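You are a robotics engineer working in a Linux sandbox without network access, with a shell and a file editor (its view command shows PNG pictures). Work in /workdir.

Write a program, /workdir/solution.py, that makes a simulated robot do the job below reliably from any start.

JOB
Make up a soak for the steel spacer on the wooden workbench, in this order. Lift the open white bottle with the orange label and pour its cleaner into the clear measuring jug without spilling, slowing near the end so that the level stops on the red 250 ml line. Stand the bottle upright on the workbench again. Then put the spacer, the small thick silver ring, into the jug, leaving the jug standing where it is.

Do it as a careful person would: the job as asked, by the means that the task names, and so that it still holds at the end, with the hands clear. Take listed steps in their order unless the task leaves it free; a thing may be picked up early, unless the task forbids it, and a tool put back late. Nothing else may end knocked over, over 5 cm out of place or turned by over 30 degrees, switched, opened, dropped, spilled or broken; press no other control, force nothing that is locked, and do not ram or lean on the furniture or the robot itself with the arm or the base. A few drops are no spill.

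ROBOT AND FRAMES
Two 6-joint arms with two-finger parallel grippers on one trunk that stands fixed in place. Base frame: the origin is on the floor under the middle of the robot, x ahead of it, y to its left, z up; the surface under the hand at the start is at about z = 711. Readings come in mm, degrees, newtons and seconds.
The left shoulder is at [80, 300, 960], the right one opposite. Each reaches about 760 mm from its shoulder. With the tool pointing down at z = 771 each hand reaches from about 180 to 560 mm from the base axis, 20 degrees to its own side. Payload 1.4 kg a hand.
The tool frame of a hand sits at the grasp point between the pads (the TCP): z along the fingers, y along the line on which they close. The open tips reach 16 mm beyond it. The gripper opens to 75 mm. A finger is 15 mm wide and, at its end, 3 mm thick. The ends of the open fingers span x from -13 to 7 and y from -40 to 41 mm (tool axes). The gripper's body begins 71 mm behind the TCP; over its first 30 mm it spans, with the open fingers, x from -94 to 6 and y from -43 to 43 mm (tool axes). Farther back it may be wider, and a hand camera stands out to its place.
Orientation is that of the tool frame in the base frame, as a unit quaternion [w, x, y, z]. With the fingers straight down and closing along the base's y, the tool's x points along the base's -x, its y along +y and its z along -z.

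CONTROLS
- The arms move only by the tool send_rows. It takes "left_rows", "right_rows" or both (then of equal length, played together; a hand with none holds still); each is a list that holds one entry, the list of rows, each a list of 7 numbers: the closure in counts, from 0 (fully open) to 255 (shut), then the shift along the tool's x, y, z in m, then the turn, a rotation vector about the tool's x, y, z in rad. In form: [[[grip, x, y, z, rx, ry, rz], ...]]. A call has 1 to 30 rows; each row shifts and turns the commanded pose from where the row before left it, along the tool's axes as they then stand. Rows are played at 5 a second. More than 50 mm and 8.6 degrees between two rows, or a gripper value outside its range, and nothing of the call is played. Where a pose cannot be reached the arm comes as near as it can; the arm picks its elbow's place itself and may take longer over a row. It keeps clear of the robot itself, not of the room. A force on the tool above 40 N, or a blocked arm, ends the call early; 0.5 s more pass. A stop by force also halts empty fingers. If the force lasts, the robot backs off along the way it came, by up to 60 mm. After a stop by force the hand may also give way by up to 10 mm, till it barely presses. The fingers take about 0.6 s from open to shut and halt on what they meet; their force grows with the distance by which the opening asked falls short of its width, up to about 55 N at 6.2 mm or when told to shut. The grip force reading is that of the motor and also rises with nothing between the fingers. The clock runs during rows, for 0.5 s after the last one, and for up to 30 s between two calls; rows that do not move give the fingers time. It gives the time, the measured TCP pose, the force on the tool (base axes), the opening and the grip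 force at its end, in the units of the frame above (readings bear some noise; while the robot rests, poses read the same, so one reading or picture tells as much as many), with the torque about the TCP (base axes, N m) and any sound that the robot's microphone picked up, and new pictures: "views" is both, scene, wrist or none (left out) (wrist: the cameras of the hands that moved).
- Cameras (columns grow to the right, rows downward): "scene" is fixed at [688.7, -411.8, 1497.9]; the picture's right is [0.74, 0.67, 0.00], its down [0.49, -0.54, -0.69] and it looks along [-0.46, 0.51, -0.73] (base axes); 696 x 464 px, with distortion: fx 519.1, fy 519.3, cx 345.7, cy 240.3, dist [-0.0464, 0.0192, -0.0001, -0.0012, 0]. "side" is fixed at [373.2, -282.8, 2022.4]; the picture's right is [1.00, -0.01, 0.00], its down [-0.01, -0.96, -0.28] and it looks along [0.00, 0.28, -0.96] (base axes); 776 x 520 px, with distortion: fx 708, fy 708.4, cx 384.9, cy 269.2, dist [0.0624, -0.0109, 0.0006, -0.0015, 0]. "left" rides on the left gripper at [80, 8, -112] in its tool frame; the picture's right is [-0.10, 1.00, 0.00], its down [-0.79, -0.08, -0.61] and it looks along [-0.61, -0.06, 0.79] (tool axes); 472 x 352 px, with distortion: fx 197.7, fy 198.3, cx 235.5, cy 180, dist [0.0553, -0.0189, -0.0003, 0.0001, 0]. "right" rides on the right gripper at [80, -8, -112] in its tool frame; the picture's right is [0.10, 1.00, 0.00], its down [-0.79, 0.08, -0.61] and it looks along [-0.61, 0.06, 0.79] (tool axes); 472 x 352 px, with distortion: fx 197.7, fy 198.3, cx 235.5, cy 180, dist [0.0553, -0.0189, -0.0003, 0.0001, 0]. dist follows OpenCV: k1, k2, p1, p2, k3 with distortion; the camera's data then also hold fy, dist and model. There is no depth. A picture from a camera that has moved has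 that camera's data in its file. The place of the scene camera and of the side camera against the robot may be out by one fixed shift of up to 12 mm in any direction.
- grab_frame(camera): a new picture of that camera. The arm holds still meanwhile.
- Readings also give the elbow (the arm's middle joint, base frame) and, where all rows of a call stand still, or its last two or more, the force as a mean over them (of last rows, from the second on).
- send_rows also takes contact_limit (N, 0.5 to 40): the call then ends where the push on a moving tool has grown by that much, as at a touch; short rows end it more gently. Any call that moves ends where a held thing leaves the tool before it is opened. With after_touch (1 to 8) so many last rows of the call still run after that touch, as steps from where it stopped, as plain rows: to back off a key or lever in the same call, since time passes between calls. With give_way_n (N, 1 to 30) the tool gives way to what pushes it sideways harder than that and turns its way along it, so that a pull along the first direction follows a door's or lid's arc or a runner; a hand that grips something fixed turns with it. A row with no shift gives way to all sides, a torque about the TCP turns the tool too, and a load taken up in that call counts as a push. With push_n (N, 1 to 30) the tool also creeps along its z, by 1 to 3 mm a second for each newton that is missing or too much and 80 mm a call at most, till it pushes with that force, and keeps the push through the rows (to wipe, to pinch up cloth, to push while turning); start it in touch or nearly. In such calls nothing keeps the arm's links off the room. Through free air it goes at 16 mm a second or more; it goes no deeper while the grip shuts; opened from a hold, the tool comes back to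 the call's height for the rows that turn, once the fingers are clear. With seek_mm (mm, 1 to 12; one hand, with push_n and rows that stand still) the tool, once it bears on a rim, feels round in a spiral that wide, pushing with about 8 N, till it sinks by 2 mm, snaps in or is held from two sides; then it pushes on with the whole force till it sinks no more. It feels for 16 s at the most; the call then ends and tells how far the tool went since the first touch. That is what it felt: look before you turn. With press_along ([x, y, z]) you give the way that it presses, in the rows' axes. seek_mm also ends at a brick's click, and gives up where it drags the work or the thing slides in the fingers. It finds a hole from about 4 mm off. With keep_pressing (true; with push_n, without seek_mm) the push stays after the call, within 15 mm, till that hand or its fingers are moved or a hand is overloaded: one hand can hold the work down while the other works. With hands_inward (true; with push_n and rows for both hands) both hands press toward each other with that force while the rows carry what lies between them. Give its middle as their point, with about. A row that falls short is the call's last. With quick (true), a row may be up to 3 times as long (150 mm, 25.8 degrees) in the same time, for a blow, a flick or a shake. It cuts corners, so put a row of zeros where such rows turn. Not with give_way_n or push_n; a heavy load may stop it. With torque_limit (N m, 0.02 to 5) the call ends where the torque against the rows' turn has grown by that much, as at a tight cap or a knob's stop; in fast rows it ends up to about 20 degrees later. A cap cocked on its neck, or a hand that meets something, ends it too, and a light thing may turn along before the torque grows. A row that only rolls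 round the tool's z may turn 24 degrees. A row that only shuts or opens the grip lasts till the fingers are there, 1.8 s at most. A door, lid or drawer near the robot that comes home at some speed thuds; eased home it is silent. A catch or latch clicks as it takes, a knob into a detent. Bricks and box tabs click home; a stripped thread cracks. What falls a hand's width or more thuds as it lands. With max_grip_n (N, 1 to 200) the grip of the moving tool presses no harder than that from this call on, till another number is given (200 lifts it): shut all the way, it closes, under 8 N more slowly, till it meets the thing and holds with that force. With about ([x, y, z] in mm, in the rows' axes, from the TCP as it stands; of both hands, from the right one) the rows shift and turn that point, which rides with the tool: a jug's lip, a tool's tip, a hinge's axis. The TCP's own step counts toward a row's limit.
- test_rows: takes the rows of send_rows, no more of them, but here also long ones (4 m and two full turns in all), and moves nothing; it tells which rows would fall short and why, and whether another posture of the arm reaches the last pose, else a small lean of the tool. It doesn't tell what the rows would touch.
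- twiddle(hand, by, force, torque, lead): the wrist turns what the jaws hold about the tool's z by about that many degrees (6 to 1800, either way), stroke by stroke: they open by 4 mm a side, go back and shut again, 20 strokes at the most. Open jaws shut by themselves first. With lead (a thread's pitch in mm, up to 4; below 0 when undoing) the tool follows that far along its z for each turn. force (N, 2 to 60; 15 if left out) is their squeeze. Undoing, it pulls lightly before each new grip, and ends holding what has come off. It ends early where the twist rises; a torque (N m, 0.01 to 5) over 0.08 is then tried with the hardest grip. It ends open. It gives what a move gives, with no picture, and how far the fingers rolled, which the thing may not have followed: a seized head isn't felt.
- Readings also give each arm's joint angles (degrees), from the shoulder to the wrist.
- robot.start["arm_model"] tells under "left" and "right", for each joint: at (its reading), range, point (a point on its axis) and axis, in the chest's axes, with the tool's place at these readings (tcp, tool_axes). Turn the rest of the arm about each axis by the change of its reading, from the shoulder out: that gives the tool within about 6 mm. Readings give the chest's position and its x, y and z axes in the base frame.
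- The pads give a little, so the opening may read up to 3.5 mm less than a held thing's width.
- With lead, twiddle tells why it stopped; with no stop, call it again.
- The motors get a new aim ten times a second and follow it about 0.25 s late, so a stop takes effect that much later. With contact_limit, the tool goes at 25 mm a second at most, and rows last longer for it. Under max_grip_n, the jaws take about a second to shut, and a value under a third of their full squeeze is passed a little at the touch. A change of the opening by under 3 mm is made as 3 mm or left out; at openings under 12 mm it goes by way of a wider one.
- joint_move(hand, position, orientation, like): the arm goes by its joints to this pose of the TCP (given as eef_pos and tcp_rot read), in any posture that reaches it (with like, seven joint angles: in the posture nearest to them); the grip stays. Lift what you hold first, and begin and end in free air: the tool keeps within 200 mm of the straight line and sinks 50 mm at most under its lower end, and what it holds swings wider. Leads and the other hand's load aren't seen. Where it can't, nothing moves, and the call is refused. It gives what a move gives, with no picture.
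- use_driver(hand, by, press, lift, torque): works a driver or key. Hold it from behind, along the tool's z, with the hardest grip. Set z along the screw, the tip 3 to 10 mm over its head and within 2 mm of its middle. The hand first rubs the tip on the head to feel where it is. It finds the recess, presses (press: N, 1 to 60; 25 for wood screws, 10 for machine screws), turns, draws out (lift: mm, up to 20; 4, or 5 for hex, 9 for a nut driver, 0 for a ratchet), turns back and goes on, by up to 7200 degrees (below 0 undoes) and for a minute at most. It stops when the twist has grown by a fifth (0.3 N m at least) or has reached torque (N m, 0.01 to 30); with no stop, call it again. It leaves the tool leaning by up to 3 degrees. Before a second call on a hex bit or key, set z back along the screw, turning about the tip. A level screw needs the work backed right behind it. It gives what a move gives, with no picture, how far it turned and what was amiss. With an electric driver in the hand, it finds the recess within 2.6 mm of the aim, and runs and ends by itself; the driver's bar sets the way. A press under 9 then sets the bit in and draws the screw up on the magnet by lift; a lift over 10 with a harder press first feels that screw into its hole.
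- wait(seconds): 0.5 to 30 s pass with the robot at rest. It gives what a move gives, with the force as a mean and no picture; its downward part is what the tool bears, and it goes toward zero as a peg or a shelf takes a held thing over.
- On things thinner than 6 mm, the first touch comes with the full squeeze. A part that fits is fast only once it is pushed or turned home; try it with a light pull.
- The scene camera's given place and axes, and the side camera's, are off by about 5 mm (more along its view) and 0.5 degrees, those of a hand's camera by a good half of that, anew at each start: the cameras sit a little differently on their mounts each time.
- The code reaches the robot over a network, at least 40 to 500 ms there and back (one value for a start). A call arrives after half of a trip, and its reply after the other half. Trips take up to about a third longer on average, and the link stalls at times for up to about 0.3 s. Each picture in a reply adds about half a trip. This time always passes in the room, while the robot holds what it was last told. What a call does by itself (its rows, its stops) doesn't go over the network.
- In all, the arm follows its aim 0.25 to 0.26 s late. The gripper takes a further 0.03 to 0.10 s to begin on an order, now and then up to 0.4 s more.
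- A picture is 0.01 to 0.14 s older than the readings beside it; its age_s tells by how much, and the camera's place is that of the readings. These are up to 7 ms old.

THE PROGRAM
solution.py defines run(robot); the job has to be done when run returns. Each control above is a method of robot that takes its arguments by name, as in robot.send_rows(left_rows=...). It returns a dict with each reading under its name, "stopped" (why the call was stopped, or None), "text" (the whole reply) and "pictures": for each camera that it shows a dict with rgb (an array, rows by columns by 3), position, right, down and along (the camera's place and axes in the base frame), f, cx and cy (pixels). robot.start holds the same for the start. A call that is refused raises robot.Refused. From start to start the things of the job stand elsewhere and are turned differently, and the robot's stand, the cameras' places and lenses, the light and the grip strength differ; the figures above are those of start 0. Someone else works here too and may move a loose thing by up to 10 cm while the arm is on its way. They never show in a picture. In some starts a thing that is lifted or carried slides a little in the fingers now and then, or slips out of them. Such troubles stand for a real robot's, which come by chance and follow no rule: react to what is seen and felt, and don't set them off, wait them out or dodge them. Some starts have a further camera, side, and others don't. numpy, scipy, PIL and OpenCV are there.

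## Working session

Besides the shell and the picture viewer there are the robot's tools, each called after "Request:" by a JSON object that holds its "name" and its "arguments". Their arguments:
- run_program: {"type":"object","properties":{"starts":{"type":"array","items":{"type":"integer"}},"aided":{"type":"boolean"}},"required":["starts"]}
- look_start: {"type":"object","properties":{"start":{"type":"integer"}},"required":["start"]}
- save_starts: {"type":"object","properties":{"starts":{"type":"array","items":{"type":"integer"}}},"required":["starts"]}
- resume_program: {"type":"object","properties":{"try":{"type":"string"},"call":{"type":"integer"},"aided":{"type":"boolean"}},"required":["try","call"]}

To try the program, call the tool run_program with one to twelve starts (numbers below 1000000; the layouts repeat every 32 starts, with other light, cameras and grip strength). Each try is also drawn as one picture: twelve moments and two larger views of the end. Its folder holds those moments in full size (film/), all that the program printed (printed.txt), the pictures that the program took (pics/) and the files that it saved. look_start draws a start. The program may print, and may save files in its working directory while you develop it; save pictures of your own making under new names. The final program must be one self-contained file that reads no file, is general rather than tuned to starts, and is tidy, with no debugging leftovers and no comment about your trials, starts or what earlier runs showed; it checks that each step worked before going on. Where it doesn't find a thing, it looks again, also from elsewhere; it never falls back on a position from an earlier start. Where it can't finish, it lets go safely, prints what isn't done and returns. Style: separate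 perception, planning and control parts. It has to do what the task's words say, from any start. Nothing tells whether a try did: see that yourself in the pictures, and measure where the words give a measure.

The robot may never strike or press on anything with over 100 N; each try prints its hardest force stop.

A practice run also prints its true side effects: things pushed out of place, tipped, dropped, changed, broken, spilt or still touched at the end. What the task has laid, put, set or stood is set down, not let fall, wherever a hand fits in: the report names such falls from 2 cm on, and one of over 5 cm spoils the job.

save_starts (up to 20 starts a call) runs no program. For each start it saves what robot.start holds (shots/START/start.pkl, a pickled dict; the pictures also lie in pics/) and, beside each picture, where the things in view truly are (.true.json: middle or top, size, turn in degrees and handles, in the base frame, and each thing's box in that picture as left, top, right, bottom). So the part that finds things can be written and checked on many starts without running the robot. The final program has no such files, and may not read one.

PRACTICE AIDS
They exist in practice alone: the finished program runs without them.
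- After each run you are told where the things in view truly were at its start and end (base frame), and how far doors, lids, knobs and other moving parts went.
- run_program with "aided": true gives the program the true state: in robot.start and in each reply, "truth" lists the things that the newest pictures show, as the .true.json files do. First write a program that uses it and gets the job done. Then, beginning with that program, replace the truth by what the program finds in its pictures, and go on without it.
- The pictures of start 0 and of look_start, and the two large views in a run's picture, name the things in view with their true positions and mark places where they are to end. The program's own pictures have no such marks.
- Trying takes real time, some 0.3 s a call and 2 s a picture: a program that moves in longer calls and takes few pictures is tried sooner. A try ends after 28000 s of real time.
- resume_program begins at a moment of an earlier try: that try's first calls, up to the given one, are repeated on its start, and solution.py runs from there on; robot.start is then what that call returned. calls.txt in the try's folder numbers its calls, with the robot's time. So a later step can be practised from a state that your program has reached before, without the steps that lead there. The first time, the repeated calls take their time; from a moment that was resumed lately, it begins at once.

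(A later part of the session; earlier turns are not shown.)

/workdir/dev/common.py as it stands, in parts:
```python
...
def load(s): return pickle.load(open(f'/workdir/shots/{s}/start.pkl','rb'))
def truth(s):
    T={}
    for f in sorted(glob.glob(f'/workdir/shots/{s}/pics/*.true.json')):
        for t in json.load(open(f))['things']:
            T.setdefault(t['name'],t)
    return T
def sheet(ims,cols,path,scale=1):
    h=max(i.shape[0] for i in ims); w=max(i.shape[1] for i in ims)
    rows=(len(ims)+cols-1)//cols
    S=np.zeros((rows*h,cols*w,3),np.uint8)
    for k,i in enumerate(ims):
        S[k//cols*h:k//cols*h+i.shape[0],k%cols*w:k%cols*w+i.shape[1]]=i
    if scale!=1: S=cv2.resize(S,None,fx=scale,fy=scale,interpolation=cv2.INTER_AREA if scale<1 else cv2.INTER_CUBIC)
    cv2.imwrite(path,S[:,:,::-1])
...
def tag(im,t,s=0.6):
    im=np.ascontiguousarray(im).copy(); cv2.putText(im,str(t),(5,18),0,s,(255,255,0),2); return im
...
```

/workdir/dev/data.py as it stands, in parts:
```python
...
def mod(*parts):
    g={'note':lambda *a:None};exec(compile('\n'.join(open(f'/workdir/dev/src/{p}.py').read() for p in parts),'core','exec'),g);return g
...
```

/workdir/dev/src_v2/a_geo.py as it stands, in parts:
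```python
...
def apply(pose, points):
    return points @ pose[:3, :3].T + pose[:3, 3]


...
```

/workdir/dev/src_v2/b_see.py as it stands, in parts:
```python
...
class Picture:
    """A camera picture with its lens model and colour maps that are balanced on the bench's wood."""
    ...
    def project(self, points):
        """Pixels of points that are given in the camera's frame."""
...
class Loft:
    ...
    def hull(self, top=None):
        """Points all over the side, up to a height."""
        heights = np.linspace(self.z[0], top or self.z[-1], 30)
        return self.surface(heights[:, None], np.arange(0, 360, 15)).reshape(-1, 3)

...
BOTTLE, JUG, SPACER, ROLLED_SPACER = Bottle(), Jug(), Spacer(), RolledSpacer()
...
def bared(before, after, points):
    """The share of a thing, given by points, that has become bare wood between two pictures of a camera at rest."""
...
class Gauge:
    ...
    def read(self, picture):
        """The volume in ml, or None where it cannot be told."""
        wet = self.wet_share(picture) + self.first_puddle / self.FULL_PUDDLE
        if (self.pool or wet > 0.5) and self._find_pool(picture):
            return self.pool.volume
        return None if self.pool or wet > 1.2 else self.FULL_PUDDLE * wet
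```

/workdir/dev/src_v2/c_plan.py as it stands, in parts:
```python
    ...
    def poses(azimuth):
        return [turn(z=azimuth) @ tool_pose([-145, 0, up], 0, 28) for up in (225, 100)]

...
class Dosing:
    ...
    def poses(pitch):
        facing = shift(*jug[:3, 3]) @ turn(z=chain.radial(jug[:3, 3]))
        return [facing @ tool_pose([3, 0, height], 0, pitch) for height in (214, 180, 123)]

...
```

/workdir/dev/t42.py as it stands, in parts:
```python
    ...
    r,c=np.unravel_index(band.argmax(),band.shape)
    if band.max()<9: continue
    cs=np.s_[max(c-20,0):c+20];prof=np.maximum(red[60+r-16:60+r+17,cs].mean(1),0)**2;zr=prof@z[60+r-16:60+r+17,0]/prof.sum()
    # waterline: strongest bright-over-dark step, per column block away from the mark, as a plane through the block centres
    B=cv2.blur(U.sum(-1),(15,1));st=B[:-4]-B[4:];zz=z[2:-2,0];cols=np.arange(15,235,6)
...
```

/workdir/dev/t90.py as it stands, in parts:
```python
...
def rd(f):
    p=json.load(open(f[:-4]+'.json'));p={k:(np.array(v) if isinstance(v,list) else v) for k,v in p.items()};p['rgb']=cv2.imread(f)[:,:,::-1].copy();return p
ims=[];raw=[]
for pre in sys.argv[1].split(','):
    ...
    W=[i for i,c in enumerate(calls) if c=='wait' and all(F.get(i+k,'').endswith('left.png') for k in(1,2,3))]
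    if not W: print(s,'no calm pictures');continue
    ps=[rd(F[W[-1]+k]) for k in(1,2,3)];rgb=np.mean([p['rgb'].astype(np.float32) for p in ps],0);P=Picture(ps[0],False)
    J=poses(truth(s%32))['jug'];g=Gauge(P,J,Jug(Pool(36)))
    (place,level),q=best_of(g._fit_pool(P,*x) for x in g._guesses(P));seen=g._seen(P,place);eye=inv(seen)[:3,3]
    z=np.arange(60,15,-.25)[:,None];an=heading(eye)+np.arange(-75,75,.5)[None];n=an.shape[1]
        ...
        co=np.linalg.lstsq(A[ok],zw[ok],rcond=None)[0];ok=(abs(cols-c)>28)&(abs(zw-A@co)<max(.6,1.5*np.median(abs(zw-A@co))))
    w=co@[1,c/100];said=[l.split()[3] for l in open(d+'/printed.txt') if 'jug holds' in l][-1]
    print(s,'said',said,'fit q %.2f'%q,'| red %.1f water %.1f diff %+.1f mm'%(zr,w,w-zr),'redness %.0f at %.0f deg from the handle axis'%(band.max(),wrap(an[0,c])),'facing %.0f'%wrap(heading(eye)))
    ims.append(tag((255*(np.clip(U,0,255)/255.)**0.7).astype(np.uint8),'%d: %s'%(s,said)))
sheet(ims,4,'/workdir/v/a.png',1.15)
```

View /workdir/v/a.png

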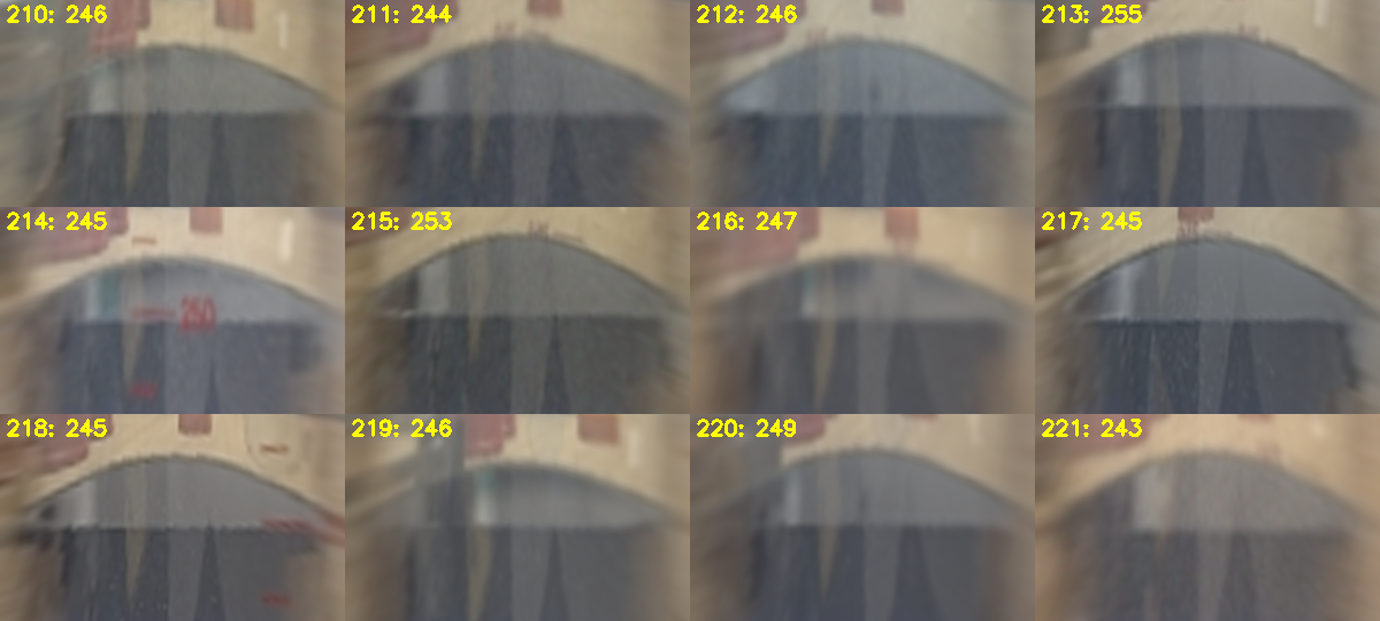

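```bash
cd /workdir/dev; export OMP_NUM_THREADS=1; python - <<'E'
s=open('t90.py').read()
s=s.replace("    ps=[rd(","    J=poses(truth(s%32))['jug']\n    ps=[rd(").replace("said=[l.split()[3] for l in open(d+'/printed.txt') if 'jug holds' in l][-1]","said=([l.split()[3] for l in open(d+'/printed.txt') if 'jug holds' in l] or ['0'])[-1]")
s=s.replace("    print(s,'said'","    if band.max()<9: continue\n    OUT.append((float(said),zr,w,band.max(),c))\n    print(pre,s,'said'").replace("ims=[];raw=[]","ims=[];OUT=[]").replace("print(s,'no calm pictures');continue","continue")
s=s.replace("sheet(ims,4,'/workdir/v/a.png',1.15)","sheet(ims,6,'/workdir/v/a.png',0.85);pickle.dump(OUT,open('marks.pkl','wb'))")
open('t91.py','w').write(s)
E
ls ../runs | cut -c1-3 | sort -u | tr '\n' ' '; timeout 560 python t91.py $(seq -f "%03g" 20 44 | paste -sd,) 2>&1 | cut -c1-95
```

```text
003 004 005 006 008 009 010 011 012 013 014 015 016 017 018 019 020 021 022 023 024 025 026 027 028 029 030 031 032 033 034 035 036 037 038 039 040 041 042 043 044 021 103 said 243 fit q 0.57 | red 36.0 water 35.2 diff -0.8 mm redness 10 at -98 deg from the h
022 101 said 252 fit q 0.46 | red 35.4 water 36.2 diff +0.7 mm redness 12 at -88 deg from the h
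022 109 said 248 fit q 0.53 | red 35.9 water 36.0 diff +0.1 mm redness 13 at -88 deg from the h
022 112 said 261 fit q 0.41 | red 37.0 water 38.2 diff +1.2 mm redness 13 at -102 deg from the 
023 118 said 245 fit q 0.48 | red 36.9 water 35.5 diff -1.5 mm redness 13 at -104 deg from the 
023 133 said 246 fit q 0.43 | red 36.3 water 35.3 diff -1.0 mm redness 10 at -88 deg from the h
029 122 said 250 fit q 0.48 | red 36.3 water 36.2 diff -0.0 mm redness 12 at -99 deg from the h
029 127 said 253 fit q 0.39 | red 36.5 water 36.6 diff +0.1 mm redness 11 at -85 deg from the h
030 128 said 258 fit q 0.44 | red 36.7 water 37.2 diff +0.5 mm redness 19 at -105 deg from the 
031 128 said 244 fit q 0.47 | red 37.0 water 35.3 diff -1.7 mm redness 14 at -105 deg from the 
032 122 said 250 fit q 0.48 | red 36.1 water 36.1 diff +0.0 mm redness 12 at -97 deg from the h
033 112 said 251 fit q 0.41 | red 36.6 water 36.1 diff -0.5 mm redness 12 at -101 deg from the 
034 205 said 246 fit q 0.51 | red 35.7 water 35.7 diff -0.0 mm redness 13 at -89 deg from the h
034 208 said 244 fit q 0.52 | red 36.2 water 35.6 diff -0.7 mm redness 10 at -101 deg from the 
038 122 said 250 fit q 0.47 | red 36.5 water 36.2 diff -0.3 mm redness 11 at -100 deg from the 
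042 101 said 251 fit q 0.46 | red 36.4 water 37.2 diff +0.8 mm redness 11 at -86 deg from the h
044 214 said 245 fit q 0.52 | red 37.0 water 35.2 diff -1.8 mm redness 15 at -104 deg from the 
044 218 said 245 fit q 0.52 | red 36.2 water 35.4 diff -0.8 mm redness 14 at -99 deg from the h
```

```bash
cd /workdir/dev; export OMP_NUM_THREADS=1; cat > t92.py <<'E'
from data import *;G=mod('a_geo','b_see','c_plan');globals().update(G)
def rd(f):
    import os
    j=f[:-4]+'.json'
    p=json.load(open(j));p={k:(np.array(v) if isinstance(v,list) else v) for k,v in p.items()};p['rgb']=cv2.imread(f)[:,:,::-1].copy();return p
d='/workdir/runs/044_start221';L=[l.split() for l in open(d+'/calls.txt') if l.split() and l.split()[0].isdigit()];calls=[l[-1] for l in L]
fs=[f for f in sorted(glob.glob(d+'/pics/*.png'),key=lambda f:int(f.split('/')[-1].split('_')[0])) if not f.split('/')[-1].startswith('000')]
F=dict(zip([i for i,c in enumerate(calls) if c=='grab_frame'],fs))
print(' '.join((F[i].split('_')[-1][:2] if i in F else c[0].upper()) for i,c in enumerate(calls[:110])))
W=[i for i,c in enumerate(calls) if c=='wait'][:2];J=poses(truth(221%32))['jug'];ims=[]
for w in W:
    for cam in('side','scene'):
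        idx=[i for i in F if i<w and F[i].endswith(cam+'.png')][-2:];ps=[Picture(rd(F[i]),True) for i in idx]
        print(w,cam,idx,'bared %.2f'%bared(*ps,apply(J,JUG.hull(30))))
        for i,p in zip(idx,ps):
            c=p.project(apply(inv(p.pose),J[:3,3]+[0,0,40])).astype(int);im=np.pad(p.rgb,((90,90),(90,90),(0,0)))[c[1]+10:c[1]+170,c[0]+10:c[0]+170]
            ims.append(tag(cv2.resize(im,None,fx=1.6,fy=1.6,interpolation=cv2.INTER_CUBIC),'%s %d'%(cam,i+1)))
sheet(ims,4,'/workdir/v/a.png')
E
python t92.py
```

```text
S S le ri si sc S si sc ri S S si sc ri S si sc S S S S S S si sc S si sc ri S S si sc ri S S S si sc ri S S S si sc ri S si sc S ri si sc S si sc W S si sc S si sc W S si sc S si sc S si sc le S S S si sc le le si sc S S ri S S S ri si sc S S le S le S le S le S le S le S le S le
57 side [52, 55] bared 0.00
57 scene [53, 56] bared 0.58
64 side [59, 62] bared 0.00
64 scene [60, 63] bared 0.55
```

View /workdir/v/a.png

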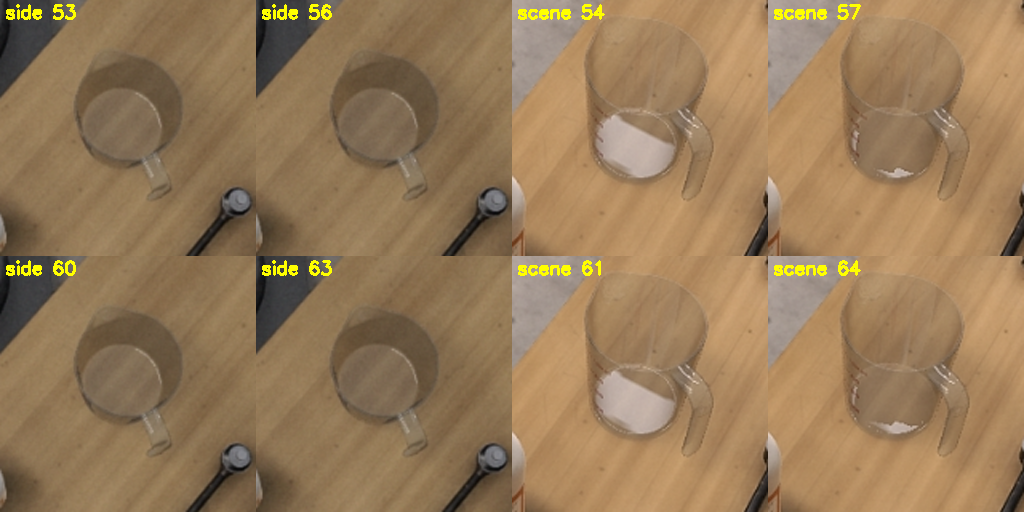

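View /workdir/runs/044_start219/film.png

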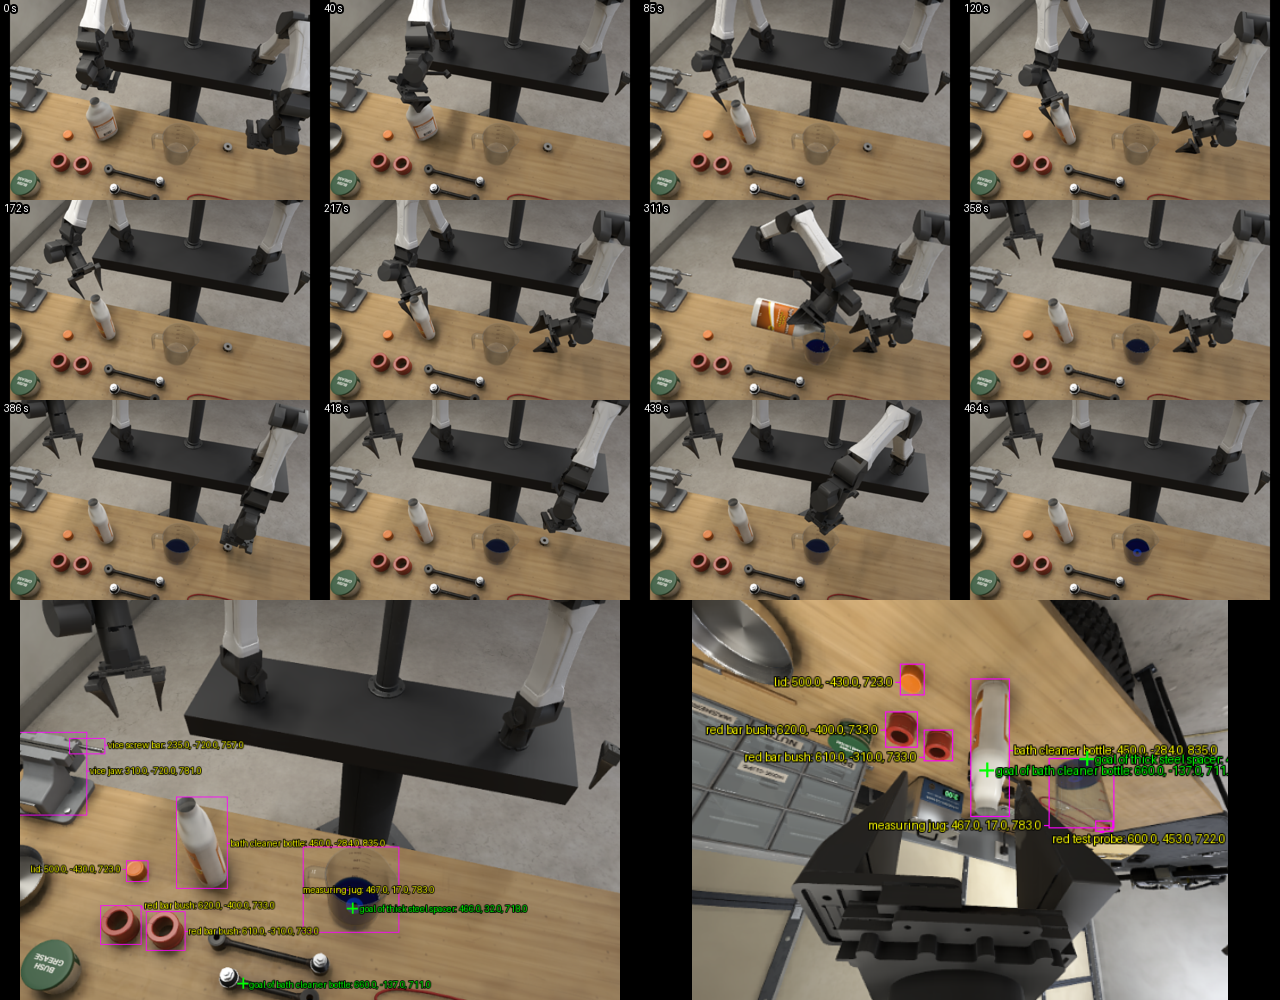

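```bash
cd /workdir; cmp solution.py dev/final_v2.py && echo same; wc -l solution.py; python -m py_compile solution.py && echo compiles; grep -nE "open\(|np\.load|imread|imwrite|pickle|truth|np\.save" solution.py; grep -nE "#" solution.py | head -80; ls; ls -d */ | head
```

```text
same
1813 solution.py
compiles
19:# ======================================================================================
20:# Geometry and arm kinematics
21:# ======================================================================================
175:# ======================================================================================
176:# Perception
177:# ======================================================================================
218:# Each kind of edge: its contrast from the inner and outer colour, and how well these colours suit it.
963:# ======================================================================================
964:# Planning
965:# ======================================================================================
1203:# ======================================================================================
1204:# Control
1205:# ======================================================================================
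1652:    # ---- the cleaner
1768:    # ---- the spacer
__pycache__
dev
pics
runs
shots
solution.py
start0
v
__pycache__/
dev/
pics/
runs/
shots/
start0/
v/
```

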